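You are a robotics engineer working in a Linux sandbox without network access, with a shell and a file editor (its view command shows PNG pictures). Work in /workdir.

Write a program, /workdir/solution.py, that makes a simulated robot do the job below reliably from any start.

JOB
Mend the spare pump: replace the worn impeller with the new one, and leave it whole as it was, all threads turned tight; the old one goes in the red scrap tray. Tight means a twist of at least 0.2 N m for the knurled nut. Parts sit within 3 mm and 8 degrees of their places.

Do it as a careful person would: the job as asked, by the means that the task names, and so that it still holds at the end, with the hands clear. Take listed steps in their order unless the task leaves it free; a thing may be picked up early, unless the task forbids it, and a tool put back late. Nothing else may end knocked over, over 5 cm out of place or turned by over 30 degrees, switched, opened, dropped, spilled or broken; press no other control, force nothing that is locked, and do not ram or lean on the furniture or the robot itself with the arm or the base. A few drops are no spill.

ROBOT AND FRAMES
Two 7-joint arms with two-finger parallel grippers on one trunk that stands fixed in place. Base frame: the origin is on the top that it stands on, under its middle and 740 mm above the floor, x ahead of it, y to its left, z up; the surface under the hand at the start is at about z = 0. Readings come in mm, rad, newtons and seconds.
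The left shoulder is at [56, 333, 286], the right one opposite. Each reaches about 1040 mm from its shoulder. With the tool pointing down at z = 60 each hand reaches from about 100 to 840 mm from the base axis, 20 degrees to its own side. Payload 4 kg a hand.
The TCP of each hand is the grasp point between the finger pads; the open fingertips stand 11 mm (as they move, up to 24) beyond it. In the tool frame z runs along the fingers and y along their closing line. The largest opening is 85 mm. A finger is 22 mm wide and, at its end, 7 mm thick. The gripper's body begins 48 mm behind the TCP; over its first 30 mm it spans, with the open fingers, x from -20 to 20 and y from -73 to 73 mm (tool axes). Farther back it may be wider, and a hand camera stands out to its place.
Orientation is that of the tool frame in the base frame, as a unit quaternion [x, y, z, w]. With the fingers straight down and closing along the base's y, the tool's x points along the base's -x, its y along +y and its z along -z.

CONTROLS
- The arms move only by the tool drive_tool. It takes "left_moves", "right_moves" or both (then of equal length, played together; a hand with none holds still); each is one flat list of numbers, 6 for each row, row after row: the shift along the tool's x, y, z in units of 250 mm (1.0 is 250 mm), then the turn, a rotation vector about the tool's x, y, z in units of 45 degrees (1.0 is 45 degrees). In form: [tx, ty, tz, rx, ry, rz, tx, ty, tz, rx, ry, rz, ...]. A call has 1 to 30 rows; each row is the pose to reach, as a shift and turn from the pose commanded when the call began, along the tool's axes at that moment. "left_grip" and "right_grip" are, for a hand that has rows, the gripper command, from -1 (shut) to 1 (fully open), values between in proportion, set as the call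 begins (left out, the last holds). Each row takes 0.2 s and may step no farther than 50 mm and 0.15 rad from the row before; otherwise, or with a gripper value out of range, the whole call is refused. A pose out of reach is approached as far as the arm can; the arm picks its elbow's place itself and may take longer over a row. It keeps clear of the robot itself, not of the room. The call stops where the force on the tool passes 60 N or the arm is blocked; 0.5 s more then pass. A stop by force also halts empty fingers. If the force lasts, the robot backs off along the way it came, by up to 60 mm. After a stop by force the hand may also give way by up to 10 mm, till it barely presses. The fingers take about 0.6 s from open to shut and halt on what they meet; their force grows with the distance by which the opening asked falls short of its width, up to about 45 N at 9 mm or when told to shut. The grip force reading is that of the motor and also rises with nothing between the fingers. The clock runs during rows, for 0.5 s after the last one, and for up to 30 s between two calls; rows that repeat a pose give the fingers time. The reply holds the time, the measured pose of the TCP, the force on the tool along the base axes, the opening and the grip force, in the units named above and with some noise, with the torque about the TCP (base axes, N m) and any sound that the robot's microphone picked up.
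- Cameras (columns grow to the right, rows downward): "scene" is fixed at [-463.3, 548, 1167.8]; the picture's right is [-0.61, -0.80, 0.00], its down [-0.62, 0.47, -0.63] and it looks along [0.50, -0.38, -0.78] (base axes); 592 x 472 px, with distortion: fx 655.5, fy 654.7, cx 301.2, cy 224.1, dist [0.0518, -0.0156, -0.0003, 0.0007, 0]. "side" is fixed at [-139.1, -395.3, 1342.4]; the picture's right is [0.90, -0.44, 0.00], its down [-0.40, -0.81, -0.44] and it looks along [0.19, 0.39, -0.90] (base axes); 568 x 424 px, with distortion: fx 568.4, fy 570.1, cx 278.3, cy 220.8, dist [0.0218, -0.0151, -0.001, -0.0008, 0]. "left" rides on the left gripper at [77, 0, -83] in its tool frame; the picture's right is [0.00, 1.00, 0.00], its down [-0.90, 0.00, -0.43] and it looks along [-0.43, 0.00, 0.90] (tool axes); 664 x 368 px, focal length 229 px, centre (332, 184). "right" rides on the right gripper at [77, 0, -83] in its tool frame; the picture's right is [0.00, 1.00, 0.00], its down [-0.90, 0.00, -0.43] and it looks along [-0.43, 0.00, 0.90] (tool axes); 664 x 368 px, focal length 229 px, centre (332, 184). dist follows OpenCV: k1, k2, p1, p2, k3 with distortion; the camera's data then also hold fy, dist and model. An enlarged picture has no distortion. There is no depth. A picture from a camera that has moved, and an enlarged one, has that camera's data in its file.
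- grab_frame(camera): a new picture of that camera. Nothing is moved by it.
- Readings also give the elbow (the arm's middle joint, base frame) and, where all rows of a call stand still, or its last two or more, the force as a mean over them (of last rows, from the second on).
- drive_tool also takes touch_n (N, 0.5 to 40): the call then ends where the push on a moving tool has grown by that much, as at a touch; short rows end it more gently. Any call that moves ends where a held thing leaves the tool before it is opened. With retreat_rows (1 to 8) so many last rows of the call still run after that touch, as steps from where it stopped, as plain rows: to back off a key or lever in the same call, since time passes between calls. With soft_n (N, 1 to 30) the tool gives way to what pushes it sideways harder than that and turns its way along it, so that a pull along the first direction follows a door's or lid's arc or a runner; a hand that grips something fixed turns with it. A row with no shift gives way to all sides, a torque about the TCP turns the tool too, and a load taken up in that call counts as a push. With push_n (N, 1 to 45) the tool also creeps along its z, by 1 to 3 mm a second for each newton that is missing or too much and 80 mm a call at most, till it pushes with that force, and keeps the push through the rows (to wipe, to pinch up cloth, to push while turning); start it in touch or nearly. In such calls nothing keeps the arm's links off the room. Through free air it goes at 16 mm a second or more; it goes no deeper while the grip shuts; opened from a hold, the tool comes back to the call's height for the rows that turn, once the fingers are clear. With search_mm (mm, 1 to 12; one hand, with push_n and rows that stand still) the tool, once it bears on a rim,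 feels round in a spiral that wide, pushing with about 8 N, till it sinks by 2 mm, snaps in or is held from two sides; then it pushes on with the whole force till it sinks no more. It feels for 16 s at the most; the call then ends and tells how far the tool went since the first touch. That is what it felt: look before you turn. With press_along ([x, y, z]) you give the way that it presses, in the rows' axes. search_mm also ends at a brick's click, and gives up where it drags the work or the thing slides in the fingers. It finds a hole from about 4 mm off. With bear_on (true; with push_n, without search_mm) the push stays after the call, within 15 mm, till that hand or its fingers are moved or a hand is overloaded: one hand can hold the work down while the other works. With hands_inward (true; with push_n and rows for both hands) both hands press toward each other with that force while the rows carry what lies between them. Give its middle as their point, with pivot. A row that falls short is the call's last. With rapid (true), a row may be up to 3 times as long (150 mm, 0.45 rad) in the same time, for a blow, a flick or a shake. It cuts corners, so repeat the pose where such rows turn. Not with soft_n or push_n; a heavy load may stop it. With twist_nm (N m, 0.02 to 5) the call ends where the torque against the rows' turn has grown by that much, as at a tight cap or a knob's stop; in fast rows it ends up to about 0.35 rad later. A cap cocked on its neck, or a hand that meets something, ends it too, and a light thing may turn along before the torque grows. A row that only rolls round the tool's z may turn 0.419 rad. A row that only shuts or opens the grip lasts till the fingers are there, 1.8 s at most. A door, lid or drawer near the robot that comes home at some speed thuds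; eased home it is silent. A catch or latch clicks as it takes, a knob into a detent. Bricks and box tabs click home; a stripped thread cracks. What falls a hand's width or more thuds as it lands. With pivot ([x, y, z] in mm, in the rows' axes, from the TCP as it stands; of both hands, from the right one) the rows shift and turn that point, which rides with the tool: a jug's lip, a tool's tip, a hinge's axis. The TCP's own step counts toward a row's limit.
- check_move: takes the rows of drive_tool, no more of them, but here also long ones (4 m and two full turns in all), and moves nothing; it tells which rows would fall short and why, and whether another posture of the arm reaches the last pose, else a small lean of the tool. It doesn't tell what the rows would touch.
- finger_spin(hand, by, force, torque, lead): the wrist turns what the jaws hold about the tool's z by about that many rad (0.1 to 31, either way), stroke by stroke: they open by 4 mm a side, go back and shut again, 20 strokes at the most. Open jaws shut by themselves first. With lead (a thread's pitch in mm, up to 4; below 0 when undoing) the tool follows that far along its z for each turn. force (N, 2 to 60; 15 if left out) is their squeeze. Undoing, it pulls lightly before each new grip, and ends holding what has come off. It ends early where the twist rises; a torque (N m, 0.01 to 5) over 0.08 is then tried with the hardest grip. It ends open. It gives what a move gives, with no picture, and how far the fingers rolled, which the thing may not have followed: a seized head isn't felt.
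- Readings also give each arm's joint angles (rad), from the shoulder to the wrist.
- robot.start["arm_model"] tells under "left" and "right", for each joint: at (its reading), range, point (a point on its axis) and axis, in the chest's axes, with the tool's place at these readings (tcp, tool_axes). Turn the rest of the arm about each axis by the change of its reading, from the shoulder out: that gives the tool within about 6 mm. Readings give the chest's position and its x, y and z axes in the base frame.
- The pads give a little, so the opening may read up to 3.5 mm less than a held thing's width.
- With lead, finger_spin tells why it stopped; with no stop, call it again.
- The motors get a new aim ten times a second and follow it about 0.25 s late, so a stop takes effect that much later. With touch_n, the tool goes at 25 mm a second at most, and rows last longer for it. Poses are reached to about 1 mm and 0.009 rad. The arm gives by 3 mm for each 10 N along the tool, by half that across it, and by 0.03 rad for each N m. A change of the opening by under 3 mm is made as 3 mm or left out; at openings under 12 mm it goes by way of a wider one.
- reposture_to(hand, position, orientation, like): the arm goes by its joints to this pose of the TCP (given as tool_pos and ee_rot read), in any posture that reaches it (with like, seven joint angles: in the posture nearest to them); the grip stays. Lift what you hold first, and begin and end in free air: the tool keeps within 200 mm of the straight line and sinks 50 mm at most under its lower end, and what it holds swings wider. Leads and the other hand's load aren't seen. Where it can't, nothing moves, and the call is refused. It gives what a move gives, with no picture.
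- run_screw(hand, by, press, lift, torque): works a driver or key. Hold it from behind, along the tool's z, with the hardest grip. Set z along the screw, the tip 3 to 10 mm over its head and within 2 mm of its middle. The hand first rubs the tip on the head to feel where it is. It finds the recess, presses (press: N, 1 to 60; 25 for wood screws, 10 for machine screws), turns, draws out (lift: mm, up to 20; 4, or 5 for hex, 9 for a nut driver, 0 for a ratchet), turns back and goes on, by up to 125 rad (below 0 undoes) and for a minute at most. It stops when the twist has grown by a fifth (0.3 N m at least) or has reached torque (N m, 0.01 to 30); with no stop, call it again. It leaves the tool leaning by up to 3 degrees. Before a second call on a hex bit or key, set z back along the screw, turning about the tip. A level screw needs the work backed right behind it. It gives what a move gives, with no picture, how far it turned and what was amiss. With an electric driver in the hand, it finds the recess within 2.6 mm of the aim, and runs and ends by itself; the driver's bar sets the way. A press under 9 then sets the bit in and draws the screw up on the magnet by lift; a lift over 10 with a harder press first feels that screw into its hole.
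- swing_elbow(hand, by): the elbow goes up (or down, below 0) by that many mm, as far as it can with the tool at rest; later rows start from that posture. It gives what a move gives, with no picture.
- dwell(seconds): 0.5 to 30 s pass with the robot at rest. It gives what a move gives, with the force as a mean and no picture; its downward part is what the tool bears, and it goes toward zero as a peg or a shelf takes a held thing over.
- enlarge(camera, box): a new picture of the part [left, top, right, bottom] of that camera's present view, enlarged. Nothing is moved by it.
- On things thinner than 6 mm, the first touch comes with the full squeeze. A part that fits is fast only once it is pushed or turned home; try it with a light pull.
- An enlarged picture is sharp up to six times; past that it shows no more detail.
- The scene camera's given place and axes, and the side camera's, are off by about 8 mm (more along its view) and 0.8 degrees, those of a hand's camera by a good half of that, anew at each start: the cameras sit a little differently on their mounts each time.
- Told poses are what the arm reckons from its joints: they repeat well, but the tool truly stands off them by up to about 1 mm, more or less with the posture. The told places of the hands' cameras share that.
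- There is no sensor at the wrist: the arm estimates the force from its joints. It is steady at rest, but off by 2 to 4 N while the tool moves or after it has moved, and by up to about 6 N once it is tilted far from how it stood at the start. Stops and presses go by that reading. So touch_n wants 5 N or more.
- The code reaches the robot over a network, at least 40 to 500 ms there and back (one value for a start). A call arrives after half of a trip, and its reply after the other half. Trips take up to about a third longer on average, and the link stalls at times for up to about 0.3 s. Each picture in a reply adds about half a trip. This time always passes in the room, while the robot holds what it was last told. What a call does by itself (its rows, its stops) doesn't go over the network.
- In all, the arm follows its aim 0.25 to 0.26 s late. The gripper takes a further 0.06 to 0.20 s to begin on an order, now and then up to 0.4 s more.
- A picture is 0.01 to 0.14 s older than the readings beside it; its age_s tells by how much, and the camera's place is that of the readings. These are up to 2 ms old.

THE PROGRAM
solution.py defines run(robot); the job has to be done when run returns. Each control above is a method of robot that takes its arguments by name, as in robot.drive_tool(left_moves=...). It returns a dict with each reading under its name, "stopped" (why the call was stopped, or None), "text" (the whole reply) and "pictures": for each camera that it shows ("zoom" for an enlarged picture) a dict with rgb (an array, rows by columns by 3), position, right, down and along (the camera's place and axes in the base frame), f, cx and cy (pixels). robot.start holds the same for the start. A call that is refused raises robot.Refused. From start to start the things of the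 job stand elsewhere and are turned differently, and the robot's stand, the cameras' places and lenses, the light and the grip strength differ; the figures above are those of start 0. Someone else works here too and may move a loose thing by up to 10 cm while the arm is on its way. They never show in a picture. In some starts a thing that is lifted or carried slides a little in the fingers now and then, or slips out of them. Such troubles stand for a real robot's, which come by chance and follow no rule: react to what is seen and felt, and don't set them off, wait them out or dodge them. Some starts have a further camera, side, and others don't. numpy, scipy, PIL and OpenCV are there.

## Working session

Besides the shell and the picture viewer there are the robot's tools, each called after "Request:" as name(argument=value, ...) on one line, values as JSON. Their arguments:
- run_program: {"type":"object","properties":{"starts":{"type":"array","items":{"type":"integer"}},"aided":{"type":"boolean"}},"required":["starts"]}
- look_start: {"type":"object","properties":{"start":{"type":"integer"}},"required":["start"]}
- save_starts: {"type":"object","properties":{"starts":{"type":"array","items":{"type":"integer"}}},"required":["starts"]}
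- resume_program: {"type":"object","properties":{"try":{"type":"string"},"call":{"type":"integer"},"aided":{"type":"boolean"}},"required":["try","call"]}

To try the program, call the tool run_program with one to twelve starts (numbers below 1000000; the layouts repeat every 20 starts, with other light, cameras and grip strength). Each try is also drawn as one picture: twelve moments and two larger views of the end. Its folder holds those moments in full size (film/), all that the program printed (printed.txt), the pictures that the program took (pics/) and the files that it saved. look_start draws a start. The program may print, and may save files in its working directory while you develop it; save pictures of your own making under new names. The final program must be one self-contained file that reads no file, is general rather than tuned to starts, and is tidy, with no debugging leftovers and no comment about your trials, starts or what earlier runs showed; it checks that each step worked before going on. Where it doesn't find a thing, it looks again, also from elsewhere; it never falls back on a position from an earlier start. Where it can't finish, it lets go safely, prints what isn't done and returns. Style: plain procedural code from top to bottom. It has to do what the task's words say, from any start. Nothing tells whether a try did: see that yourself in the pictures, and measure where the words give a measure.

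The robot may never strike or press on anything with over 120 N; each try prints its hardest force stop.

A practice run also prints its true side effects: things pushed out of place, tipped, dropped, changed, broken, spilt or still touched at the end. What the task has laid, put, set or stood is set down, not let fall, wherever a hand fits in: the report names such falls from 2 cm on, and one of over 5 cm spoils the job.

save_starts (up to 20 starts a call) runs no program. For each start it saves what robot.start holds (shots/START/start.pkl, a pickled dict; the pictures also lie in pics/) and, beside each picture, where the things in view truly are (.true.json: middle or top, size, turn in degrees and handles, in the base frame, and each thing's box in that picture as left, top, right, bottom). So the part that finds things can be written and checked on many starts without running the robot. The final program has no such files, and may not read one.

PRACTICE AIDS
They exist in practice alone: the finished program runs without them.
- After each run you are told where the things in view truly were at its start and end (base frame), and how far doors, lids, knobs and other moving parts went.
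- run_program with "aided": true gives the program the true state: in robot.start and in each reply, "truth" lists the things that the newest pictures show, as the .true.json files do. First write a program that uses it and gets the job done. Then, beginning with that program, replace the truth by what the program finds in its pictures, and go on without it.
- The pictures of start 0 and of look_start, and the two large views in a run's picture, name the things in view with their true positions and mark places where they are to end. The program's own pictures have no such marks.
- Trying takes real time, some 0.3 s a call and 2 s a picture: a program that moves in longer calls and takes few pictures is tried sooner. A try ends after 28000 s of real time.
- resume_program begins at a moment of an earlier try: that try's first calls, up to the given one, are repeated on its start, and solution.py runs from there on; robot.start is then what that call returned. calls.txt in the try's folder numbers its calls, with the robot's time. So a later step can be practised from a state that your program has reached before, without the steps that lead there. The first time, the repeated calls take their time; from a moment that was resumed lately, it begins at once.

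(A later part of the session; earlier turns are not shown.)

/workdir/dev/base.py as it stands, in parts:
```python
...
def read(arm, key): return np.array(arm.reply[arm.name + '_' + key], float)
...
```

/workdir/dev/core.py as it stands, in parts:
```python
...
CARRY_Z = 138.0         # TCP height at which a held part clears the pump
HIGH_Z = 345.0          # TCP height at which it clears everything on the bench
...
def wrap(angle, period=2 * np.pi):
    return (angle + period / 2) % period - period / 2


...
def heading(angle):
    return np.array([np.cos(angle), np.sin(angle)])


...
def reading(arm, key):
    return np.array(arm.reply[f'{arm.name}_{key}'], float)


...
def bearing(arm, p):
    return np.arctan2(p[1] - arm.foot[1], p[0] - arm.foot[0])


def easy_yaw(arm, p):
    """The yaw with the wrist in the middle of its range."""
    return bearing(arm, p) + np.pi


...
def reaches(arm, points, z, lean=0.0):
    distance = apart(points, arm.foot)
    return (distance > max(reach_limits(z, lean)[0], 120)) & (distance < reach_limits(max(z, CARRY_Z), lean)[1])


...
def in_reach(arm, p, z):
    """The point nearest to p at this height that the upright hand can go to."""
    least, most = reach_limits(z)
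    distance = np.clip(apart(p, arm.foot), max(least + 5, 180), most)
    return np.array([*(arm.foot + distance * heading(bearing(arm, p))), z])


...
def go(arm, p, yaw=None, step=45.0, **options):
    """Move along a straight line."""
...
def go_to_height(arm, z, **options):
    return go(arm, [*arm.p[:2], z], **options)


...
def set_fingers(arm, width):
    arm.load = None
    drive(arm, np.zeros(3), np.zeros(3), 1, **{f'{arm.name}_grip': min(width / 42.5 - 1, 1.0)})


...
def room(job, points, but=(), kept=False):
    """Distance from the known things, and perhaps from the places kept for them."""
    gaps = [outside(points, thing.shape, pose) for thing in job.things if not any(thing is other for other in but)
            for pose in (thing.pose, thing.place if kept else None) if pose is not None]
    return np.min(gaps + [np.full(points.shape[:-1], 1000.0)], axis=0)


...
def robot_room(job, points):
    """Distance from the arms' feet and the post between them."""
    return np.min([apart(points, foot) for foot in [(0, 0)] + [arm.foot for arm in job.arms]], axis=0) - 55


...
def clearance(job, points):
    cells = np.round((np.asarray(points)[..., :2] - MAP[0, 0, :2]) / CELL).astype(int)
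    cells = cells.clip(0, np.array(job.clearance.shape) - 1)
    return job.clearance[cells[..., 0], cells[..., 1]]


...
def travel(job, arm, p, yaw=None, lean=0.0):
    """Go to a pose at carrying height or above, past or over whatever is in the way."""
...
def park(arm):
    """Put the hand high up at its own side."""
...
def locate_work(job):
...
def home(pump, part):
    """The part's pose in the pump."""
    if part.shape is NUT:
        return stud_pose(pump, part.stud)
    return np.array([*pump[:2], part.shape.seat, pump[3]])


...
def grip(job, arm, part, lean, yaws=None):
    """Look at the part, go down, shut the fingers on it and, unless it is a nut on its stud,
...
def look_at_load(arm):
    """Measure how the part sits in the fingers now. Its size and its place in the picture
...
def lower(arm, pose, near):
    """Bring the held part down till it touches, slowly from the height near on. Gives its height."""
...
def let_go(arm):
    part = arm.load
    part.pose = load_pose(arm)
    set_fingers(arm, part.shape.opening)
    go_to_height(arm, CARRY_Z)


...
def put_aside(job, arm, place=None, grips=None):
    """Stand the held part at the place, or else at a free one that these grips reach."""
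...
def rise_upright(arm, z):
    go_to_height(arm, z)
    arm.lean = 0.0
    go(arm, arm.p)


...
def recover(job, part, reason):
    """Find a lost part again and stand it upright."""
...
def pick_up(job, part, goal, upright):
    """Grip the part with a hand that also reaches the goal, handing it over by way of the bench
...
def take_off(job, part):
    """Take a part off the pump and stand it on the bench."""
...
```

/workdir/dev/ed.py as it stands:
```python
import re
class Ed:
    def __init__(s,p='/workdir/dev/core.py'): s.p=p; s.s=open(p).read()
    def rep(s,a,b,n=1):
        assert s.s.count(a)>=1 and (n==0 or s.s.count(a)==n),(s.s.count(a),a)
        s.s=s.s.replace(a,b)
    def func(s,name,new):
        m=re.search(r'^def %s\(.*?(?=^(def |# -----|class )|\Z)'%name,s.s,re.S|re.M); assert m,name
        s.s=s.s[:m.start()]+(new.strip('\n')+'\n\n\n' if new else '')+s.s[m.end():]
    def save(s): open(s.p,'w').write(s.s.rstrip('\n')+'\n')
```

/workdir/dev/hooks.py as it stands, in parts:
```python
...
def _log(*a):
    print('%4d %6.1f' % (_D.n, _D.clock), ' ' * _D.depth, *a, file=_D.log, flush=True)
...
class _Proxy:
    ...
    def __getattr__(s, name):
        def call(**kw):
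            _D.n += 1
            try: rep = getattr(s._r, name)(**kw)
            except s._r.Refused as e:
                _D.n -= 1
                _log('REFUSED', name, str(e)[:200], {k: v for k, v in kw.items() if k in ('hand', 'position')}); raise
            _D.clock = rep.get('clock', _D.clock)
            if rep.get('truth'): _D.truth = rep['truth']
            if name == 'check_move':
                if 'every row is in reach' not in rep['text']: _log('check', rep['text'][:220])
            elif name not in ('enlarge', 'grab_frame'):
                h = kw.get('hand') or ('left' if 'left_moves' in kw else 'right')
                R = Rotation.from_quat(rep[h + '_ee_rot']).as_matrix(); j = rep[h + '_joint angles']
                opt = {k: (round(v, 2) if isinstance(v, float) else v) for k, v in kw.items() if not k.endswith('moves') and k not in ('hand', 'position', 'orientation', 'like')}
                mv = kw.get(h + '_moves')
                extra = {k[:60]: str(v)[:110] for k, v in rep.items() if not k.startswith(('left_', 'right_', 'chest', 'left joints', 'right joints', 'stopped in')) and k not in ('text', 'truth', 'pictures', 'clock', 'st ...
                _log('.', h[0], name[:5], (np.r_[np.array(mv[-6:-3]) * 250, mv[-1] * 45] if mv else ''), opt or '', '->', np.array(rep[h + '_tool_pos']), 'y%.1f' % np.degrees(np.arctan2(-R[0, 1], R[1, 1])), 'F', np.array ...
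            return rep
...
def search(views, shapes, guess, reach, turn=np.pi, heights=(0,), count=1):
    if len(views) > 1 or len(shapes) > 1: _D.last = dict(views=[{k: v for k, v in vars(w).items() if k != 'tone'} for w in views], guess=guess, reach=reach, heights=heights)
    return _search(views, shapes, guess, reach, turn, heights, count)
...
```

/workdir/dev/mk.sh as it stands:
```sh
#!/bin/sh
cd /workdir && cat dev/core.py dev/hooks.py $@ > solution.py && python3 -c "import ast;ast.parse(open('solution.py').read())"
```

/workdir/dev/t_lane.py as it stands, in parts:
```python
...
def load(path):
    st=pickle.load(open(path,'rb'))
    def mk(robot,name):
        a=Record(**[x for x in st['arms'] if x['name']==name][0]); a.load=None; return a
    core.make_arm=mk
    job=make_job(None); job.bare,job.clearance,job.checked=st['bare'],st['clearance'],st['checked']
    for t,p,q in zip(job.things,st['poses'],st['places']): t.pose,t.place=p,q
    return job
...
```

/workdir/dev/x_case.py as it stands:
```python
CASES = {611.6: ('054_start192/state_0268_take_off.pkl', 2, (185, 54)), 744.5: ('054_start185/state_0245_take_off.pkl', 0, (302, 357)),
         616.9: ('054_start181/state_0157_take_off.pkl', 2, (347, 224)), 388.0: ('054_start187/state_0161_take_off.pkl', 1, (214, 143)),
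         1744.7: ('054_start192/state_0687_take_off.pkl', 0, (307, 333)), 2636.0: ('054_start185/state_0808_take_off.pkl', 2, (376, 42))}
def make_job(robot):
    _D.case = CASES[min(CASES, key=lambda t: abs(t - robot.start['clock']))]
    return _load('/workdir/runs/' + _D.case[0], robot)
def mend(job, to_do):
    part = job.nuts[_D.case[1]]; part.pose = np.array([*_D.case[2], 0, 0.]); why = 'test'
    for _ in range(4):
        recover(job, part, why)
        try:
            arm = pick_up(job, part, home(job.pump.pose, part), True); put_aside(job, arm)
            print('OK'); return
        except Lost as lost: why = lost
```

```bash
cd /workdir; python3 - <<'E'
import glob,re
for d in sorted(glob.glob('runs/05[1-6]_*')):
    L=open(d+'/log.txt').read().split('\n'); out=[]
    for i,l in enumerate(L):
        if '< turn_up True' in l or '< draw_out' in l:
            m=[re.search(r' j(-?[\d.]+)/(-?[\d.]+)',x) for x in L[max(i-3,0):i]]; m=[x for x in m if x]
            if m and 'grip False' not in L[i-1]: out.append(m[-1].group(1)+'/'+m[-1].group(2))
    print(d[5:],' '.join(out))
E
sed -i "s#'j%.1f/%.1f' % (j\[2\], j\[6\])#'j%.1f/%.1f/%.1f' % (j[2], j[5], j[6])#" dev/hooks.py; grep -c "j%.1f/%.1f/%.1f" dev/hooks.py
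python3 - <<'E'
import pickle,numpy as np
R=pickle.load(open('/workdir/dev/att3.pkl','rb')); print(len(R))
cls=lambda t: None if t is None else 0 if t<.4 else 1 if t<1.15 else 2 if t<2.2 else 3
for r in R:
    a,b=r[5]
    if r[2]:
        tc=cls(np.radians(r[3]))
        if cls(a[1])!=tc or cls(b[1])!=tc or a[1]!=b[1]: print('T',r[0],r[1],r[3],r[4],'%.2f %s | %.2f %s'%(a[0],a[1] and round(a[1],1),b[0],b[1] and round(b[1],1)))
    elif b[0]>.33: print('F',r[0],r[1],'%.2f %s | %.2f %s'%(a[0],a[1] and round(a[1],1),b[0],b[1] and round(b[1],1)))
E
```

```text
051_start186 
051_start188 
051_start192 
051_start194 
052_start192 -0.2/0.6 -0.2/0.6
053_start192 -0.7/-1.7 -1.3/-2.0 -0.0/-0.9 -0.0/-0.9
053_start194 
054_start181 0.0/1.9 -0.7/-1.7 -0.7/-1.7 -0.7/-1.7 -0.7/-1.7
054_start182 -1.3/2.0 -1.3/2.0 -1.3/2.0 -0.6/2.2 0.0/0.6
054_start185 -1.4/2.2 -1.4/2.2 -0.0/-0.8 0.1/-0.7 -0.2/1.0 0.4/0.2 -0.1/0.9 -0.2/0.9
054_start187 -1.8/-1.9 -1.7/-1.8 -1.6/-1.8 -1.8/-1.9 0.1/0.3 -0.3/0.6 -0.3/0.6
054_start192 -0.1/0.9 -0.0/-0.0 0.0/-0.9 -0.1/0.9 -0.2/0.7
054_start194 0.1/-0.9 -0.2/0.7 -0.3/0.7 -0.3/0.7 -0.2/0.8 -0.9/0.8 -0.9/0.8 -0.9/0.8 -1.5/-1.9 -1.4/-1.9
055_start192 
056_start185 -1.3/2.8
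1
79
T 055_start192/insp_0031 3 166 -1.0 0.55 0 | 0.61 2.9
T 055_start192/insp_0016 3 166 -1.0 0.55 0 | 0.60 2.9
T 054_start194/insp_0467 3 180 10.0 0.41 0 | 0.41 0
T 054_start194/insp_0423 3 180 10.0 0.40 0 | 0.40 0
T 054_start194/insp_0312 1 180 0.0 0.51 0.7 | 0.51 0.7
F 054_start187/insp_0954 1 0.42 1.6 | 0.42 1.6
```

```bash
cd /workdir/dev; pkill -f t_att3; python3 - <<'E'
from ed import Ed
e=Ed()
e.func('rise_upright','''def rise_upright(arm, z):
    """Rise and set the hand upright. Leaning may have swung the elbow out or turned the wrist over.
    An empty hand undoes that high up and near its foot, where it is free to swing."""
    go_to_height(arm, z)
    arm.lean = 0.0
    go(arm, arm.p)
    joints = reading(arm, 'joint angles')
    if not arm.load and (abs(joints[2]) > 0.6 or joints[5] < 0):
        go(arm, in_reach(arm, arm.p, HIGH_Z))
        go(arm, [*(arm.foot + 230 * heading(bearing(arm, arm.p))), HIGH_Z])
        park(arm)
''')
e.save()
E
cd ..; dev/mk.sh dev/x_case.py
```

```text
(no output)
```

Request:
resume_program(try="054_start185", call=259, aided=true)

```text
start 185: the program ran to its end; ended at 1229 s after 143 calls; force stops 0; side effects: none; picture: runs/058_start185/film.png
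truly, at the start (base frame, mm): new impeller middle [329.0, 434.0, 13.0], turned -163.0 degrees; wear plate middle [210.0, 200.0, 53.0], turned -90.0 degrees; pump cover middle [200.0, 200.0, 66.0], turned -90.0 degrees; knurled nut middle [237.0, 153.0, 63.0], turned -90.0 degrees; knurled nut middle [237.0, 247.0, 63.0], turned -90.0 degrees; knurled nut middle [156.0, 200.0, 63.0], turned -90.0 degrees; worn impeller middle [210.0, 200.0, 45.0], turned -90.0 degrees; red scrap tray top [190.0, -70.0, 4.0], turned -90.0 degrees; parts box middle [560.0, 640.0, 58.0], turned -85.0 degrees; leaflet middle [499.0, 197.0, 133.0], turned -93.0 degrees; scrap tray middle [190.0, -70.0, 15.0], turned -90.0 degrees
truly, at the end (base frame, mm): new impeller middle [329.0, 434.0, 13.0], turned -163.0 degrees; wear plate middle [210.0, 200.0, 53.0], turned -90.0 degrees; pump cover middle [200.0, 200.0, 66.0], turned -90.0 degrees; knurled nut middle [237.0, 153.0, 63.0], turned -90.0 degrees; knurled nut middle [285.0, 89.0, 8.0], turned 82.0 degrees; knurled nut middle [156.0, 200.0, 63.0], turned -90.0 degrees; red scrap tray top [190.0, -70.0, 4.0], turned -90.0 degrees
Searching, since test.
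OK
Not done: open the pump; scrap the worn impeller; put in the new impeller; put back the wear plate and the cover; tighten the nuts
calls 130 clock 1228.8
```

```bash
cd /workdir; grep -vE "REFUSED| - " runs/058_start185/log.txt | sed -E 's/ F \[.*\] T[-0-9.]+//; s/  +/ /g; s/stopped in row.*/STOP/' | awk '$1>=44' | cut -c1-140 | grep -v "0.0 0.0 0.0 0.0" | head -110
```

```text
 44 893.2 . r drive [ 0.0 0.0 0.0 -0.0] -> [232.5 331.7 137.8] y-159.4 w15.2 j0.0/1.4/-1.0 
 45 898.2 . r repos -> [308.8 -86.9 138.2] y98.6 w15.2 j0.0/0.7/-2.2 
 46 906.8 . r repos -> [ 524.0 -156.0 137.9] y-135.1 w15.2 j0.0/0.9/0.4 
 47 909.8 . r drive [-14.4 0.0 33.7 0.0] {'touch_n': 20} -> [ 514.1 -166.3 104.4] y-134.9 w15.2 j-0.9/-0.8/1.2 
 48 913.2 . r drive [-61.9 0.0 18.5 -0.0] {'touch_n': 12} -> [ 513.5 -166.4 39.4] y-134.9 w15.2 j-0.8/-0.8/1.2 
 49 916.1 . r drive [-33.9 0.0 10.1 -0.0] {'touch_n': 7} -> [ 514.5 -166.0 25.5] y-134.9 w15.2 j-0.8/-0.8/1.2 STOP
 51 920.0 . r drive [ -0.7 -0.1 -45.0 -0.0] {'touch_n': 15} -> [ 482.6 -196.5 38.0] y-134.8 w38.4 j-0.8/-0.7/1.2 
 52 923.0 . r drive [ 95.4 0.0 -28.6 0.0] -> [ 482.5 -197.9 137.9] y-135.1 w38.4 j-1.2/-0.6/1.7 
 53 927.6 . r drive [ 0.0 0.0 0.0 -0.0] -> [ 482.0 -197.7 137.4] y-135.0 w38.4 j-1.4/-1.3/2.7 
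 54 930.2 . r drive [ 0.0 -0.0 -207.0 -0.0] -> [ 480.3 -199.8 344.2] y-135.0 w38.4 j-1.6/-1.7/3.0 
 55 932.0 . r drive [-185.7 -98.0 -3.7 0.0] -> [ 279.5 -262.2 344.2] y-135.0 w38.4 j-2.2/-1.7/2.7 
 56 956.1 . r repos -> [ 260.7 -267.3 470.0] y-162.9 w38.4 j-0.0/1.8/0.0 
 57 960.4 . r repos -> [ 165.6 -511.9 469.4] y120.0 w38.4 j0.0/1.8/-0.0 
 57 960.4 < turn_up True
 57 960.4 > locate knurled nut
 58 963.5 . r repos -> [ 272.3 -382.6 427.9] y-155.6 w38.4 j0.0/1.7/0.7 
 59 966.5 . r repos -> [ 379.1 -253.7 385.8] y-89.8 w38.4 j-0.2/1.5/1.3 
 60 969.5 . r repos -> [ 485.2 -124.4 344.4] y-39.2 w38.4 j-0.1/1.5/2.0 
 63 983.3 . r repos -> [ 515.6 -205.2 344.3] y80.3 w38.4 j0.0/1.5/-2.0 
 65 983.3 inspect knurled nut [ 524.0 -156.0] 1 -> 0.58 1.6 [526.8 -152.0 -0.0 134.8] true [527.0 -153.0 -5.0 -45.0] 90 8s
 66 1004.4 . r repos -> [ 488.1 -120.5 138.0] y-38.8 w38.4 j-0.0/0.9/2.0 
 68 1017.3 . r repos -> [ 518.9 -200.9 137.9] y80.8 w38.4 j0.0/0.9/-2.0 
 69 1017.3 inspect knurled nut [ 526.8 -152.0] 3 -> 0.68 1.6 [526.9 -151.8 -0.0 135.4] true [527.0 -153.0 -5.0 -45.0] 90 3s
 69 1017.3 > turn_up knurled nut
 69 1017.3 > free_place knurled nut 
 70 1033.7 . r repos -> [480.3 -95.5 345.0] y-151.0 w38.4 j-0.0/1.5/-0.0 
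 71 1033.7 < free_place [524.0 -156.0 0.0 0.0]
 71 1033.7 > grip right knurled nut -0.2
 72 1040.5 . r repos -> [ 524.4 -148.8 344.5] y-44.6 w38.4 j-0.4/1.5/1.7 
 73 1043.2 . r repos -> [ 524.5 -149.1 137.6] y-44.7 w38.4 j-0.1/0.9/1.6 
 76 1044.6 fit nut/1.6 guess [526.9 -151.8 -0.0 135.4] -> [526.0 -151.8 -0.0 135.2] score 0.70 err [-1.0 1.2 5.0 -179.8] tilt 90
 77 1050.3 . r drive [ 21.8 -0.7 104.2 0.0] {'touch_n': 10} -> [ 523.5 -149.7 30.9] y-44.7 w38.4 j-0.1/0.6/1.5 
 78 1050.3 fit nut/1.6 guess [526.0 -151.8 -0.0 135.2] -> [526.4 -152.0 -0.0 137.2] score 0.79 err [-0.6 1.0 5.0 -177.8] tilt 90
 80 1054.1 . r drive [ -4.0 0.0 -19.6 0.0] {'touch_n': 18} -> [ 523.2 -149.1 51.2] y-44.7 w25.6 j-0.1/0.6/1.5 
 80 1054.1 < grip True
 81 1055.3 . r drive [-17.2 0.0 -84.8 0.0] -> [ 523.2 -149.2 138.1] y-44.6 w25.6 j-0.1/0.9/1.6 
 83 1059.1 . r repos -> [ 523.6 -188.0 137.6] y-88.4 w25.6 j-0.0/0.9/1.3 
 84 1062.7 . r repos -> [ 524.6 -156.1 137.2] y-135.0 w25.6 j0.0/0.9/0.4 
 85 1065.8 . r drive [-14.4 0.0 33.7 0.0] {'touch_n': 20} -> [ 514.6 -166.4 103.9] y-135.1 w25.6 j-0.9/-0.8/1.1 
 86 1069.3 . r drive [-61.9 0.0 18.5 -0.0] {'touch_n': 12} -> [ 514.1 -165.8 39.2] y-134.9 w25.6 j-0.8/-0.8/1.2 
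 87 1072.2 . r drive [-33.9 0.0 10.1 -0.0] {'touch_n': 7} -> [ 514.6 -166.1 25.7] y-135.0 w25.6 j-0.8/-0.8/1.2 STOP
 89 1076.1 . r drive [ -0.5 0.0 -45.0 -0.0] {'touch_n': 15} -> [ 483.3 -196.3 38.2] y-135.1 w38.4 j-0.7/-0.8/1.2 
 90 1078.5 . r drive [ 95.2 -0.0 -28.5 -0.0] -> [ 483.4 -197.2 138.0] y-134.9 w38.4 j-1.1/-0.7/1.5 
 91 1082.7 . r drive [ 0.0 0.0 0.0 -0.0] -> [ 482.2 -197.1 137.7] y-135.0 w38.4 j-1.3/-1.2/2.8 
 92 1084.5 . r drive [ 0.0 0.0 -207.0 -0.0] -> [ 481.3 -199.3 344.3] y-135.0 w38.4 j-1.5/-1.7/3.0 
 93 1086.3 . r drive [-186.7 -98.4 -3.2 0.0] -> [ 279.5 -261.8 345.2] y-135.0 w38.4 j-2.2/-1.7/2.7 
 94 1099.0 . r repos -> [ 261.2 -268.3 469.4] y-162.6 w38.4 j-0.0/1.8/0.0 
 95 1103.4 . r repos -> [ 165.3 -511.9 469.6] y119.9 w38.4 j0.0/1.8/-0.0 
 95 1103.4 < turn_up True
 95 1103.4 > locate knurled nut
 96 1106.5 . r repos -> [ 271.9 -382.5 428.2] y-155.6 w38.4 j0.0/1.7/0.7 
 97 1109.5 . r repos -> [ 378.9 -253.5 386.3] y-89.9 w38.4 j-0.2/1.5/1.3 
 98 1112.5 . r repos -> [ 485.6 -124.3 344.4] y-39.3 w38.4 j-0.0/1.5/2.0 
 101 1126.1 . r repos -> [ 515.5 -205.0 344.2] y80.3 w38.4 j0.0/1.5/-2.0 
 103 1126.1 inspect knurled nut [ 524.0 -156.0] 1 -> 0.86 0.0 [525.6 -155.3 -0.0 -0.0] true [525.0 -155.0 0.0 -177.0] 0 8s
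 104 1147.5 . r repos -> [ 487.0 -123.6 137.9] y-39.3 w38.4 j0.0/0.9/2.0 
 106 1160.5 . r repos -> [ 517.5 -204.7 137.3] y80.4 w38.4 j0.0/0.9/-2.0 
 107 1160.5 inspect knurled nut [ 525.6 -155.3] 3 -> 0.76 0.0 [525.4 -155.4 0.0 0.0] true [525.0 -155.0 0.0 -177.0] 0 4s
 107 1160.5 > pick_up knurled nut [238.0 245.7 56.0 0.0] True
 107 1160.5 > grip right knurled nut 0.0
 108 1167.6 . r repos -> [ 517.8 -204.9 344.6] y80.4 w38.4 j0.0/1.5/-2.0 
 109 1176.9 . r repos -> [ 526.1 -155.9 344.7] y-108.2 w38.4 j-0.0/1.5/0.9 
 110 1179.8 . r repos -> [ 525.2 -155.4 137.4] y-107.7 w38.4 j-0.0/0.9/0.9 
 113 1181.1 fit nut guess [525.4 -155.4 0.0 0.0] -> [525.3 -155.3 0.0 0.0] score 0.62 err [0.3 -0.3 0.0 0.0] tilt 0
 114 1187.0 . r drive [ 0.1 -0.1 111.0 0.0] {'touch_n': 10} -> [ 525.4 -155.2 26.7] y-107.7 w38.4 j-0.0/0.7/0.9 
 115 1187.0 fit nut guess [525.3 -155.3 0.0 0.0] -> [525.0 -155.3 0.0 0.0] score 0.56 err [0.0 -0.3 0.0 0.0] tilt 0
 117 1190.6 . r drive [ 0.0 0.0 -20.0 0.0] {'touch_n': 18} -> [ 525.5 -155.5 46.4] y-107.7 w25.6 j-0.0/0.7/0.9 
 117 1190.6 < grip True
 117 1190.6 < pick_up right
 117 1190.6 > free_place knurled nut 
 117 1190.6 < free_place [284.0 88.0 0.0 0.0]
 117 1190.6 > set_down right [284.0 88.0 0.0 0.0]
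 118 1192.2 . r drive [ 0.0 0.0 -91.0 0.0] -> [ 525.3 -154.5 137.8] y-107.7 w25.6 j-0.0/0.9/0.9 
 119 1197.2 . r repos -> [300.1 -68.3 137.7] y-6.7 w25.6 j0.0/0.7/2.2 
 120 1204.6 . r repos -> [283.9 88.1 137.4] y-118.2 w25.6 j-0.0/0.9/-0.0 
 121 1204.6 > look_at_load right
 122 1204.6 fit nut guess [283.3 88.1 110.4 -10.5] -> [284.5 89.2 113.1 -10.5] score 0.64 z err [0.5 1.2 2.1 0.0] tilt 1
 122 1204.6 fit nut guess [283.3 88.1 105.4 -10.5] -> [281.3 84.3 105.9 -10.5] score 0.50 z err [-2.7 -3.7 -5.1 0.0] tilt 1
 122 1204.6 fit nut guess [283.3 88.1 100.4 -10.5] -> [281.2 84.2 105.8 -10.5] score 0.50 z err [-2.8 -3.8 -5.2 0.0] tilt 1
 122 1204.6 fit nut guess [283.3 88.1 110.4 -10.5] -> [283.5 87.3 110.4 -10.5] score 0.63 err [-0.5 -0.7 -0.6 0.0] tilt 1
 122 1204.6 offset [0.9 0.0 -27.0 107.7]
 122 1204.6 > lower right [284.0 88.0 0.0 0.0] 10.0
 123 1210.7 . r drive [ 0.9 -0.0 101.0 0.0] {'touch_n': 10} -> [284.5 89.0 36.4] y-118.2 w25.6 j-0.0/0.7/-0.0 
 124 1213.1 . r drive [ 0.0 0.0 15.0 0.0] {'touch_n': 6} -> [284.9 88.8 26.8] y-118.2 w25.6 j-0.0/0.6/-0.0 STOP
 124 1213.1 < lower -0.19996072793417952
 126 1216.0 . r drive [ -0.1 0.2 -111.2 -0.0] -> [285.0 88.6 138.8] y-118.2 w38.4 j-0.0/0.9/-0.0 
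 126 1216.0 < set_down True
 128 1220.0 . r repos -> [285.0 88.8 344.9] y-118.2 w54.3 j-0.1/1.5/-0.0 
 129 1222.6 . r repos -> [ 159.4 -145.5 469.8] y-118.2 w54.3 j-0.0/1.8/0.0 
 130 1228.8 . r repos -> [ 165.0 -512.0 469.4] y120.0 w54.3 j0.0/1.8/-0.0 
```

```bash
cd /workdir; cat > dev/x_push.py <<'E'
def _get(job, part):
    for _ in range(4):
        try:
            arm = pick_up(job, part, home(job.pump.pose, part), True); put_aside(job, arm); return
        except Lost as lost: recover(job, part, lost)
def _push(job, part, end, out):
    place = np.array([*(end + 30 * out), 0, 0.])
    arm = pick_up(job, part, place, True)
    yaw = np.arctan2(out[1], out[0]) + np.pi
    if abs(wrap(yaw - easy_yaw(arm, place))) > 2.6: yaw += np.pi
    travel(job, arm, [*place[:2], CARRY_Z], yaw); look_at_load(arm); lower(arm, place, 10); let_go(arm)
    set_fingers(arm, 0); go(arm, [*(end + 62 * out), CARRY_Z]); go_to_height(arm, 28, touch_n=8)
    go(arm, [*(end + 24 * out), 28], step=4., touch_n=6); go(arm, [*(end + 40 * out), 28]); go_to_height(arm, CARRY_Z)
    part.pose = np.array([*end, 0, 0.])
def _ok(job, part, end, out):
    pts = np.array([[*(end + k * out), 0] for k in (30, 62)])
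    return room(job, pts, but=[part]).min() > 15 and clearance(job, pts).min() > 90 and robot_room(job, pts).min() > 70 and any(reaches(a, pts, 20).all() for a in job.arms)
def mend(job, to_do):
    rng = np.random.default_rng(int(abs(job.robot.start['left_tool_pos'][0] * 10)))
    locate_work(job)
    part = job.nuts[rng.integers(3)]; take_off(job, part)
    T, P = job.tray.pose, job.pump.pose
    walls = [(T[:2] + d * heading(T[3] + k * np.pi / 2) + rng.uniform(-30, 30) * heading(T[3] + (k + 1) * np.pi / 2), heading(T[3] + k * np.pi / 2)) for k, d in enumerate((89, 74, 89, 74))]
    sides = [(P[:2] + x * heading(P[3]) + s * 78 * heading(P[3] + np.pi / 2), s * heading(P[3] + np.pi / 2)) for x in (25, -40) for s in (1, -1)]
    for name, cands in (('tray', walls), ('tray', walls), ('pump', sides)):
        good = [k for k, c in enumerate(cands) if _ok(job, part, *c)]
        if not good: continue
        end, out = cands.pop(rng.choice(good))
        try:
            _push(job, part, end, out); _log('PLANT', name, end)
            recover(job, part, name); _get(job, part); print('OK', name)
        except Lost as lost: recover(job, part, lost)
    place = np.array([300, 350, 0, 0.])
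    if room(job, place, but=[part]) > 30 and clearance(job, place) > 70:
        arm = job.arms[1]; 
        if not reaches(arm, part.pose, 20): pick_up(job, part, np.array([300, -200, 0, 0.]), True); put_aside(job, [a for a in job.arms if a.load][0])
        if grip(job, arm, part, 0.0):
            yaw = easy_yaw(arm, place); travel(job, arm, in_reach(arm, place, CARRY_Z), yaw); arm.lean = 1.1
            go(arm, place[:3] + [0, 0, 130]); go(arm, place[:3] + [0, 0, 45], touch_n=10); go(arm, place[:3] + [0, 0, 5], step=2., touch_n=7)
            set_fingers(arm, 38); go(arm, arm.p - 45 * arm.R[:, 2]); go_to_height(arm, CARRY_Z); go(arm, in_reach(arm, arm.p, 200)); rise_upright(arm, 200); part.pose = place
            _log('PLANT', 'dead'); recover(job, part, 'dead'); _get(job, part); print('OK dead')
E
dev/mk.sh dev/x_push.py
```

```text
(no output)
```

Request:
run_program(starts=[185,192,182,187], aided=true)

```text
start 185: the program ran to its end; ended at 2918 s after 953 calls; force stops 0; side effects: none; picture: runs/059_start185/film.png
truly, at the start (base frame, mm): new impeller middle [329.0, 434.0, 13.0], turned -163.0 degrees; wear plate middle [210.0, 200.0, 53.0], turned -90.0 degrees; pump cover middle [200.0, 200.0, 66.0], turned -90.0 degrees; knurled nut middle [237.0, 153.0, 63.0], turned -90.0 degrees; knurled nut middle [237.0, 247.0, 63.0], turned -90.0 degrees; knurled nut middle [156.0, 200.0, 63.0], turned -90.0 degrees; worn impeller middle [210.0, 200.0, 45.0], turned -90.0 degrees; red scrap tray top [190.0, -70.0, 4.0], turned -90.0 degrees; parts box middle [560.0, 640.0, 58.0], turned -85.0 degrees; leaflet middle [499.0, 197.0, 133.0], turned -93.0 degrees; scrap tray middle [190.0, -70.0, 15.0], turned -90.0 degrees
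truly, at the end (base frame, mm): new impeller middle [329.0, 434.0, 13.0], turned -163.0 degrees; wear plate middle [210.0, 200.0, 53.0], turned -90.0 degrees; pump cover middle [200.0, 200.0, 66.0], turned -90.0 degrees; knurled nut middle [237.0, 153.0, 63.0], turned -90.0 degrees; knurled nut middle [284.0, 89.0, 8.0], turned -24.0 degrees; knurled nut middle [156.0, 200.0, 63.0], turned -90.0 degrees; red scrap tray top [185.0, -59.0, 4.0], turned -87.0 degrees
Searching, since tray.
OK tray
Searching, since tray.
OK tray
Searching, since pump.
Searching, since the knurled nut is not where it was.
OK pump
Searching, since dead.
OK dead
Not done: open the pump; scrap the worn impeller; put in the new impeller; put back the wear plate and the cover; tighten the nuts
calls 900 clock 2918.3

start 192: the program ran to its end; ended at 4088 s after 1414 calls; force stops 0; side effects: pump scrap was pushed out of place; picture: runs/059_start192/film.png
truly, at the start (base frame, mm): new impeller middle [292.0, 443.0, 13.0], turned 56.0 degrees; wear plate middle [210.0, 250.0, 53.0], turned -90.0 degrees; pump cover middle [200.0, 250.0, 66.0], turned -90.0 degrees; knurled nut middle [237.0, 203.0, 63.0], turned -90.0 degrees; knurled nut middle [237.0, 297.0, 63.0], turned -90.0 degrees; knurled nut middle [156.0, 250.0, 63.0], turned -90.0 degrees; worn impeller middle [210.0, 250.0, 45.0], turned -90.0 degrees; red scrap tray top [190.0, -20.0, 4.0], turned -90.0 degrees; parts box middle [560.0, 690.0, 58.0], turned -85.0 degrees; leaflet middle [521.0, 168.0, 133.0], turned -93.0 degrees; scrap tray middle [190.0, -20.0, 15.0], turned -90.0 degrees
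truly, at the end (base frame, mm): new impeller middle [292.0, 443.0, 13.0], turned 56.0 degrees; wear plate middle [210.0, 250.0, 53.0], turned -90.0 degrees; pump cover middle [200.0, 250.0, 66.0], turned -90.0 degrees; knurled nut middle [237.0, 203.0, 63.0], turned -90.0 degrees; knurled nut middle [172.0, 161.0, 8.0], turned 9.0 degrees; knurled nut middle [156.0, 250.0, 63.0], turned -90.0 degrees; worn impeller middle [210.0, 250.0, 45.0], turned -90.0 degrees; red scrap tray top [98.0, 112.0, 6.0], turned 3.0 degrees
Searching, since tray.
OK tray
Searching, since tray.
OK tray
Searching, since pump.
Searching, since the knurled nut is not where it was.
Stopped: the knurled nut could not be stood upright
Not done: open the pump; scrap the worn impeller; put in the new impeller; put back the wear plate and the cover; tighten the nuts
calls 1349 clock 4088.1

start 182: the program ran to its end; ended at 833 s after 330 calls; force stops 0; side effects: pump scrap was pushed out of place; pump scrap is still touched; picture: runs/059_start182/film.png
truly, at the start (base frame, mm): new impeller middle [205.0, 98.0, 13.0], turned -63.0 degrees; wear plate middle [260.0, -200.0, 53.0], turned -90.0 degrees; pump cover middle [250.0, -200.0, 66.0], turned -90.0 degrees; knurled nut middle [287.0, -247.0, 63.0], turned -90.0 degrees; knurled nut middle [287.0, -153.0, 63.0], turned -90.0 degrees; knurled nut middle [206.0, -200.0, 63.0], turned -90.0 degrees; worn impeller middle [260.0, -200.0, 45.0], turned -90.0 degrees; red scrap tray top [240.0, -470.0, 4.0], turned -90.0 degrees; leaflet middle [568.0, -264.0, 133.0], turned -100.0 degrees; thread tape middle [620.0, -680.0, 8.0], turned -90.0 degrees; parts box middle [610.0, 240.0, 58.0], turned -85.0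 degrees; scrap tray middle [240.0, -470.0, 15.0], turned -90.0 degrees
truly, at the end (base frame, mm): new impeller middle [205.0, 98.0, 13.0], turned -63.0 degrees; wear plate middle [260.0, -200.0, 53.0], turned -90.0 degrees; pump cover middle [250.0, -200.0, 66.0], turned -90.0 degrees; knurled nut middle [287.0, -247.0, 63.0], turned -90.0 degrees; knurled nut middle [145.0, -84.0, 8.0], turned 99.0 degrees; knurled nut middle [206.0, -200.0, 63.0], turned -90.0 degrees; worn impeller middle [260.0, -200.0, 45.0], turned -90.0 degrees; red scrap tray top [75.0, -41.0, 32.0], turned -22.0 degrees
Searching, since tray.
Searching, since the knurled nut slipped out of the fingers.
Stopped: the knurled nut could not be put down
Not done: open the pump; scrap the worn impeller; put in the new impeller; put back the wear plate and the cover; tighten the nuts
calls 330 clock 833.4

start 187: the program ran to its end; ended at 721 s after 294 calls; force stops 0; side effects: none; picture: runs/059_start187/film.png
truly, at the start (base frame, mm): new impeller middle [567.0, 372.0, 13.0], turned -170.0 degrees; wear plate middle [290.0, 134.0, 53.0], turned -135.0 degrees; pump cover middle [283.0, 141.0, 66.0], turned -135.0 degrees; knurled nut middle [276.0, 82.0, 63.0], turned -135.0 degrees; knurled nut middle [342.0, 148.0, 63.0], turned -135.0 degrees; knurled nut middle [252.0, 173.0, 63.0], turned -135.0 degrees; worn impeller middle [290.0, 134.0, 45.0], turned -135.0 degrees; red scrap tray top [209.0, 260.0, 4.0], turned 135.0 degrees; leaflet middle [512.0, -48.0, 133.0], turned -128.0 degrees; scrap tray middle [209.0, 260.0, 15.0], turned 135.0 degrees
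truly, at the end (base frame, mm): new impeller middle [567.0, 372.0, 13.0], turned -170.0 degrees; wear plate middle [290.0, 134.0, 53.0], turned -135.0 degrees; pump cover middle [283.0, 141.0, 66.0], turned -135.0 degrees; knurled nut middle [146.0, 107.0, 8.0], turned -79.0 degrees; knurled nut middle [342.0, 148.0, 63.0], turned -135.0 degrees; knurled nut middle [252.0, 173.0, 63.0], turned -135.0 degrees; worn impeller middle [290.0, 134.0, 45.0], turned -135.0 degrees; red scrap tray top [209.0, 260.0, 4.0], turned 135.0 degrees
Searching, since the knurled nut is not where it was.
Searching, since pump.
OK pump
Stopped: the knurled nut slipped out of the fingers
Not done: open the pump; scrap the worn impeller; put in the new impeller; put back the wear plate and the cover; tighten the nuts
calls 294 clock 721.3
```

```bash
cd /workdir; n=$(grep PLANT runs/059_start182/log.txt | head -1 | awk '{print $1}'); echo $n; dev/L 059_start182 $n 330 150 'REFUSED\|inspect\|free_place' | sed -E 's/ T[-0-9.]+//' | grep -v " - " | head -120
```

```text
171
 171 405.4 . r drive [ -0.0 -0.0 -110.0 0.0] -> [ 222.6 -581.7 139.0] y90.2 F [-0.3 1.0 0.0] w0.0 
 171 405.4 PLANT tray [ 224.0 -542.0]
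 171 405.4 > recover knurled nut 
 172 406.8 > locate knurled nut
 173 409.8 . r repos -> [ 254.7 -581.8 345.5] y127.8 F [ 0.0 0.3 -0.7] w38.2 
 176 417.1 . r repos -> [ 242.5 -495.6 344.9] y-111.9 F [-0.5 1.3 -1.5] w38.2 
 179 430.1 . r repos -> [ 174.8 -548.0 345.5] y7.3 F [ 0.2 1.4 -0.7] w38.2 
 182 447.4 . r repos -> [ 254.6 -582.3 138.3] y127.3 F [-0.2 -1.1 -0.9] w38.2 
 184 454.3 . r repos -> [ 242.2 -496.3 138.3] y-112.2 F [ 1.1 -0.2 -0.8] w38.2 
 186 466.6 . r repos -> [ 174.1 -548.6 137.6] y7.3 F [-0.1 1.6 -0.9] w38.2 
 188 479.4 . r repos -> [ 253.6 -582.0 345.0] y127.5 F [1.4 0.1 0.4] w38.2 
 191 486.8 . r repos -> [ 241.9 -496.1 344.9] y-112.0 F [ 0.1 0.4 -0.6] w38.2 
 194 499.7 . r repos -> [ 174.0 -549.3 345.4] y7.2 F [ 0.0 0.8 -1.0] w38.2 
 196 499.7 > pick_up knurled nut [287.8 -152.7 56.0 0.0] True
 196 499.7 > grip right knurled nut 0.0
 197 512.2 . r repos -> [ 222.8 -542.9 138.0] y127.2 F [ 1.3 1.1 -0.6] w38.2 
 200 513.4 fit nut guess [223.1 -542.8 -0.0 -0.0] -> [222.5 -542.6 0.0 -0.0] score 0.65 err [-0.5 -0.6 0.0 0.0] tilt 0
 201 518.5 . r drive [ -0.5 0.3 111.0 0.0] {'touch_n': 10} -> [ 223.7 -542.9 52.4] y127.2 F [0.5 0.9 1.8] w38.2 STOP3 touch
 202 519.8 . r drive [ -0.1 -0.2 -85.6 0.0] -> [ 222.2 -542.0 137.7] y127.2 F [ 0.0 1.3 -0.3] w38.2 
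 202 519.8 < grip False
 202 519.8 > grip right knurled nut 0.0
 203 523.3 . r repos -> [ 222.4 -542.9 138.0] y76.1 F [-0.8 1.4 -0.6] w38.2 
 206 524.5 fit nut guess [222.5 -542.6 0.0 -0.0] -> [223.0 -542.4 0.0 -0.0] score 0.61 err [-0.0 -0.4 0.0 0.0] tilt 0
 207 529.6 . r drive [ -0.3 -0.4 111.0 0.0] {'touch_n': 10} -> [ 222.9 -542.4 52.7] y75.7 F [0.7 0.3 2.3] w38.2 STOP3 touch
 208 530.8 . r drive [ -0.2 0.0 -85.3 -0.0] -> [ 222.4 -542.3 137.9] y75.6 F [-0.3 0.3 -1.3] w38.2 
 208 530.8 < grip False
 208 530.8 > grip right knurled nut 0.0
 209 536.9 . r repos -> [ 222.9 -542.3 137.7] y178.9 F [ 0.8 0.8 -0.2] w38.2 
 212 538.1 fit nut guess [223.0 -542.4 0.0 -0.0] -> [222.7 -542.7 0.0 -0.0] score 0.57 err [-0.3 -0.7 0.0 0.0] tilt 0
 213 543.8 . r drive [ -0.3 0.3 111.0 0.0] {'touch_n': 10} -> [ 222.0 -542.1 26.6] y178.9 F [-0.7 -0.1 -0.5] w38.2 
 214 543.8 fit nut guess [222.7 -542.7 0.0 -0.0] -> [222.4 -542.8 0.0 0.0] score 0.56 err [-0.6 -0.8 0.0 0.0] tilt 0
 215 545.2 . r drive [ 0.4 0.7 -0.4 0.0] {'touch_n': 10} -> [ 223.7 -543.1 27.2] y178.9 F [-0.6 0.5 -0.7] w38.2 
 216 546.1 . r drive [-1.3 -0.3 0.2 0.0] {'touch_n': 10} -> [ 221.6 -542.7 26.7] y178.9 F [-0.8 0.6 -1.0] w38.2 
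 217 547.1 . r drive [ 0.8 0.1 -0.3 0.0] {'touch_n': 10} -> [ 222.6 -543.0 26.9] y178.9 F [-0.9 1.3 -1.2] w38.2 
 219 554.4 . r drive [ 0.0 0.0 -20.0 0.0] {'touch_n': 18} -> [ 223.1 -543.0 47.2] y179.3 F [-1.0 0.6 -2.5] w28.1 
 219 554.4 < grip True
 219 554.4 < pick_up right
 219 554.4 > set_down right [144.0 -84.0 0.0 0.0]
 220 555.9 . r drive [ 0.0 0.0 -91.0 0.0] -> [ 222.1 -542.6 137.7] y179.3 F [-1.1 1.2 -2.7] w28.1 
 221 557.7 . r repos -> [ 223.1 -442.4 137.5] y-175.8 F [-0.5 0.0 -1.9] w28.1 
 222 560.9 . r repos -> [ 256.7 -303.6 137.8] y-146.6 F [ 0.1 1.1 -2.2] w28.1 
 223 563.8 . r repos -> [ 182.7 -174.3 137.4] y-115.4 F [ 0.2 0.9 -2.3] w28.1 
 224 565.8 . r repos -> [143.9 -84.1 137.4] y-109.1 F [-0.7 0.8 -3.0] w28.1 
 225 565.8 > look_at_load right
 226 565.8 fit nut guess [143.5 -83.9 109.2 71.6] -> [145.5 -84.8 109.8 71.6] score 0.53 z err [0.5 -0.8 0.8 0.0] tilt 0
 226 565.8 fit nut guess [143.5 -83.9 104.2 71.6] -> [144.2 -88.4 105.2 71.6] score 0.36 z err [-0.8 -4.4 -3.8 0.0] tilt 0
 226 565.8 fit nut guess [143.5 -83.9 99.2 71.6] -> [144.2 -89.9 102.6 71.6] score 0.40 z err [-0.8 -5.9 -6.4 0.0] tilt 0
 226 565.8 fit nut guess [143.5 -83.9 109.2 71.6] -> [145.4 -85.1 109.2 71.6] score 0.52 err [0.4 -1.1 0.2 0.0] tilt 0
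 226 565.8 offset [0.5 1.7 -28.2 -179.3]
 226 565.8 > lower right [144.0 -84.0 0.0 0.0] 10.0
 227 571.4 . r drive [ 0.5 -1.7 99.8 0.0] {'touch_n': 10} -> [141.8 -81.8 40.2] y-108.7 F [-0.8 1.1 3.9] w30.2 
 227 571.4 ! lower Lost('the knurled nut slipped out of the fingers')
 227 571.4 ! set_down Lost('the knurled nut slipped out of the fingers')
 227 571.4 > recover knurled nut 
 228 573.0 > locate knurled nut
 229 574.3 . r drive [ 0.0 0.0 -99.8 0.0] -> [143.0 -83.5 137.9] y-108.8 F [-1.7 0.6 -1.2] w38.5 
 230 577.5 . r repos -> [159.1 -35.2 345.2] y-108.8 F [-0.3 0.7 -1.2] w38.5 
 233 584.9 . r repos -> [ 93.8 -92.4 345.1] y11.6 F [0.3 0.6 0.9] w38.5 
 236 597.7 . r repos -> [ 175.5 -120.5 344.8] y131.3 F [-0.1 -0.8 -0.7] w38.5 
 239 617.2 . r repos -> [161.7 -35.1 138.2] y-109.0 F [-0.9 0.4 -0.3] w38.5 
 241 624.2 . r repos -> [ 95.9 -91.4 138.4] y11.1 F [ 0.2 -0.1 0.5] w38.5 
 243 636.6 . r repos -> [ 177.6 -119.7 137.5] y130.9 F [ 0.5 0.5 -0.1] w38.5 
 245 647.9 . r repos -> [ 303.1 -172.5 344.4] y-146.9 F [-0.7 0.4 -1.0] w38.5 
 248 655.3 . r repos -> [ 216.2 -177.0 345.3] y-26.7 F [ 0.2 0.9 -0.6] w38.5 
 251 668.0 . r repos -> [ 263.0 -249.0 345.4] y93.0 F [ 0.0 1.8 -0.7] w38.5 
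 253 668.0 > pick_up knurled nut [287.8 -152.7 56.0 0.0] True
 253 668.0 > grip right knurled nut 0.0
 254 702.6 . r repos -> [ 204.0 -165.4 241.5] y174.2 F [-0.3 0.6 -1.1] w38.5 
 255 706.3 . r repos -> [144.9 -81.7 138.3] y-108.7 F [-0.1 1.2 -0.9] w38.5 
 258 707.5 fit nut guess [144.8 -81.9 0.0 72.0] -> [144.5 -82.1 0.0 72.0] score 0.55 err [0.5 -0.1 0.0 0.0] tilt 0
 259 713.4 . r drive [ -0.2 -0.3 111.0 0.0] {'touch_n': 10} -> [143.9 -81.5 30.0] y-108.7 F [-1.0 0.0 0.4] w38.5 STOP3 touch
 260 714.8 . r drive [ -0.3 0.0 -108.0 -0.0] -> [144.3 -82.5 138.9] y-108.7 F [ 0.3 1.6 -1.3] w38.5 
 260 714.8 < grip False
 260 714.8 > grip right knurled nut 0.0
 261 718.3 . r repos -> [144.7 -82.3 138.1] y-160.5 F [ 0.6 2.3 -1.6] w38.5 
 264 719.5 fit nut guess [144.5 -82.1 0.0 72.0] -> [144.6 -82.0 0.0 72.0] score 0.53 err [0.6 0.0 0.0 0.0] tilt 0
 265 724.9 . r drive [ 0.1 -0.1 111.0 0.0] {'touch_n': 10} -> [145.5 -78.9 48.5] y-160.5 F [-1.1 -0.6 2.8] w38.5 STOP3 touch
 266 726.1 . r drive [ 1.0 -1.5 -89.5 -0.0] -> [146.2 -79.3 136.5] y-160.5 F [-0.1 0.4 -1.5] w38.5 
 266 726.1 < grip False
 266 726.1 > grip right knurled nut 0.0
 267 729.6 . r repos -> [144.4 -81.5 137.8] y148.1 F [-0.6 0.4 -0.6] w38.5 
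 270 730.9 fit nut guess [144.6 -82.0 0.0 72.0] -> [148.3 -83.2 0.0 72.0] score 0.56 err [0.3 -0.2 0.0 0.0] tilt 0
 271 732.3 . r drive [ 4.2 -0.7 -0.3 0.0] {'touch_n': 10} -> [148.4 -84.3 138.0] y148.1 F [-1.1 0.8 -0.4] w38.5 
 272 737.5 . r drive [ 0.0 0.0 111.0 0.0] {'touch_n': 10} -> [148.2 -83.7 27.3] y148.1 F [-1.5 1.1 -1.1] w38.5 
 273 737.5 fit nut guess [148.3 -83.2 0.0 72.0] -> [148.1 -83.2 0.0 72.0] score 0.61 err [0.1 -0.2 0.0 0.0] tilt 0
 275 740.8 . r drive [ 0.0 0.0 -20.0 0.0] {'touch_n': 18} -> [148.7 -83.8 47.3] y148.1 F [-0.8 0.3 -2.1] w25.9 
 275 740.8 < grip True
 275 740.8 < pick_up right
 275 740.8 > set_down right [144.0 -84.0 0.0 0.0]
 276 742.4 . r drive [ 0.0 0.0 -91.0 0.0] -> [148.2 -83.7 138.6] y148.1 F [ 0.1 0.7 -0.9] w25.9 
 277 748.5 . r repos -> [144.0 -84.1 138.0] y-109.0 F [-0.2 0.8 -1.7] w25.9 
 278 748.5 > look_at_load right
 279 748.5 fit nut guess [143.4 -84.2 110.8 175.0] -> [144.1 -83.6 112.2 175.0] score 0.67 z err [1.1 0.4 1.2 0.0] tilt 0
 279 748.5 fit nut guess [143.4 -84.2 105.8 175.0] -> [142.0 -88.6 105.4 175.0] score 0.45 z err [-1.0 -4.6 -5.6 0.0] tilt 0
 279 748.5 fit nut guess [143.4 -84.2 100.8 175.0] -> [142.0 -88.6 105.3 175.0] score 0.45 z err [-1.0 -4.6 -5.7 0.0] tilt 0
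 279 748.5 fit nut guess [143.4 -84.2 110.8 175.0] -> [143.7 -84.6 110.8 175.0] score 0.65 err [0.7 -0.6 -0.2 0.0] tilt 0
 279 748.5 offset [0.6 -0.2 -27.2 -76.1]
 279 748.5 > lower right [144.0 -84.0 0.0 0.0] 10.0
 280 754.0 . r drive [ 0.6 0.2 100.8 0.0] {'touch_n': 10} -> [144.7 -83.6 50.9] y-109.0 F [0.9 0.0 2.0] w25.9 STOP3 touch
 280 754.0 > look_at_load right
 281 754.0 fit nut guess [144.4 -84.1 23.7 175.0] -> [145.0 -83.9 25.3 175.0] score 0.68 z err [1.0 0.1 1.3 0.0] tilt 0
 281 754.0 fit nut guess [144.4 -84.1 18.7 175.0] -> [143.5 -89.3 17.9 175.0] score 0.57 z err [-0.5 -5.3 -6.1 0.0] tilt 0
 281 754.0 fit nut guess [144.4 -84.1 13.7 175.0] -> [142.0 -92.3 13.9 175.0] score 0.45 z err [-2.0 -8.3 -10.1 0.0] tilt 0
 281 754.0 fit nut guess [144.4 -84.1 23.7 175.0] -> [144.5 -84.9 23.7 175.0] score 0.66 err [0.5 -0.9 -0.3 0.0] tilt 0
 281 754.0 offset [1.3 0.3 -27.2 -76.1]
 281 754.0 < lower 23.700068184927968
 282 755.6 . r drive [ 0.2 -0.3 -87.1 -0.0] -> [143.8 -83.7 137.8] y-108.8 F [ 0.3 0.1 -2.7] w25.9 
 282 755.6 < set_down False
 282 755.6 > set_down right [144.0 -84.0 0.0 0.0]
 283 756.8 . r repos -> [143.8 -83.7 138.2] y-109.0 F [-0.2 0.4 -2.6] w25.9 
 284 756.8 > look_at_load right
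 285 756.8 fit nut guess [143.6 -85.0 111.0 175.0] -> [144.1 -83.0 112.7 175.0] score 0.64 z err [1.1 1.0 1.7 0.0] tilt 1
 285 756.8 fit nut guess [143.6 -85.0 106.0 175.0] -> [141.9 -88.3 105.4 175.0] score 0.45 z err [-1.1 -4.3 -5.6 0.0] tilt 1
 285 756.8 fit nut guess [143.6 -85.0 101.0 175.0] -> [141.9 -88.2 105.5 175.0] score 0.45 z err [-1.1 -4.2 -5.5 0.0] tilt 1
 285 756.8 fit nut guess [143.6 -85.0 111.0 175.0] -> [143.5 -84.2 111.0 175.0] score 0.60 err [0.5 -0.2 0.0 0.0] tilt 1
 285 756.8 offset [0.6 -0.1 -27.2 -76.1]
 285 756.8 > lower right [144.0 -84.0 0.0 0.0] 10.0
 286 762.3 . r drive [ 0.6 0.1 100.8 0.0] {'touch_n': 10} -> [144.5 -83.8 51.1] y-109.0 F [ 1.8 -0.7 0.0] w25.9 STOP3 touch
 286 762.3 > look_at_load right
 287 762.3 fit nut guess [144.2 -84.3 23.9 175.0] -> [144.7 -83.2 25.8 175.0] score 0.64 z err [0.7 0.8 1.8 0.0] tilt 0
```

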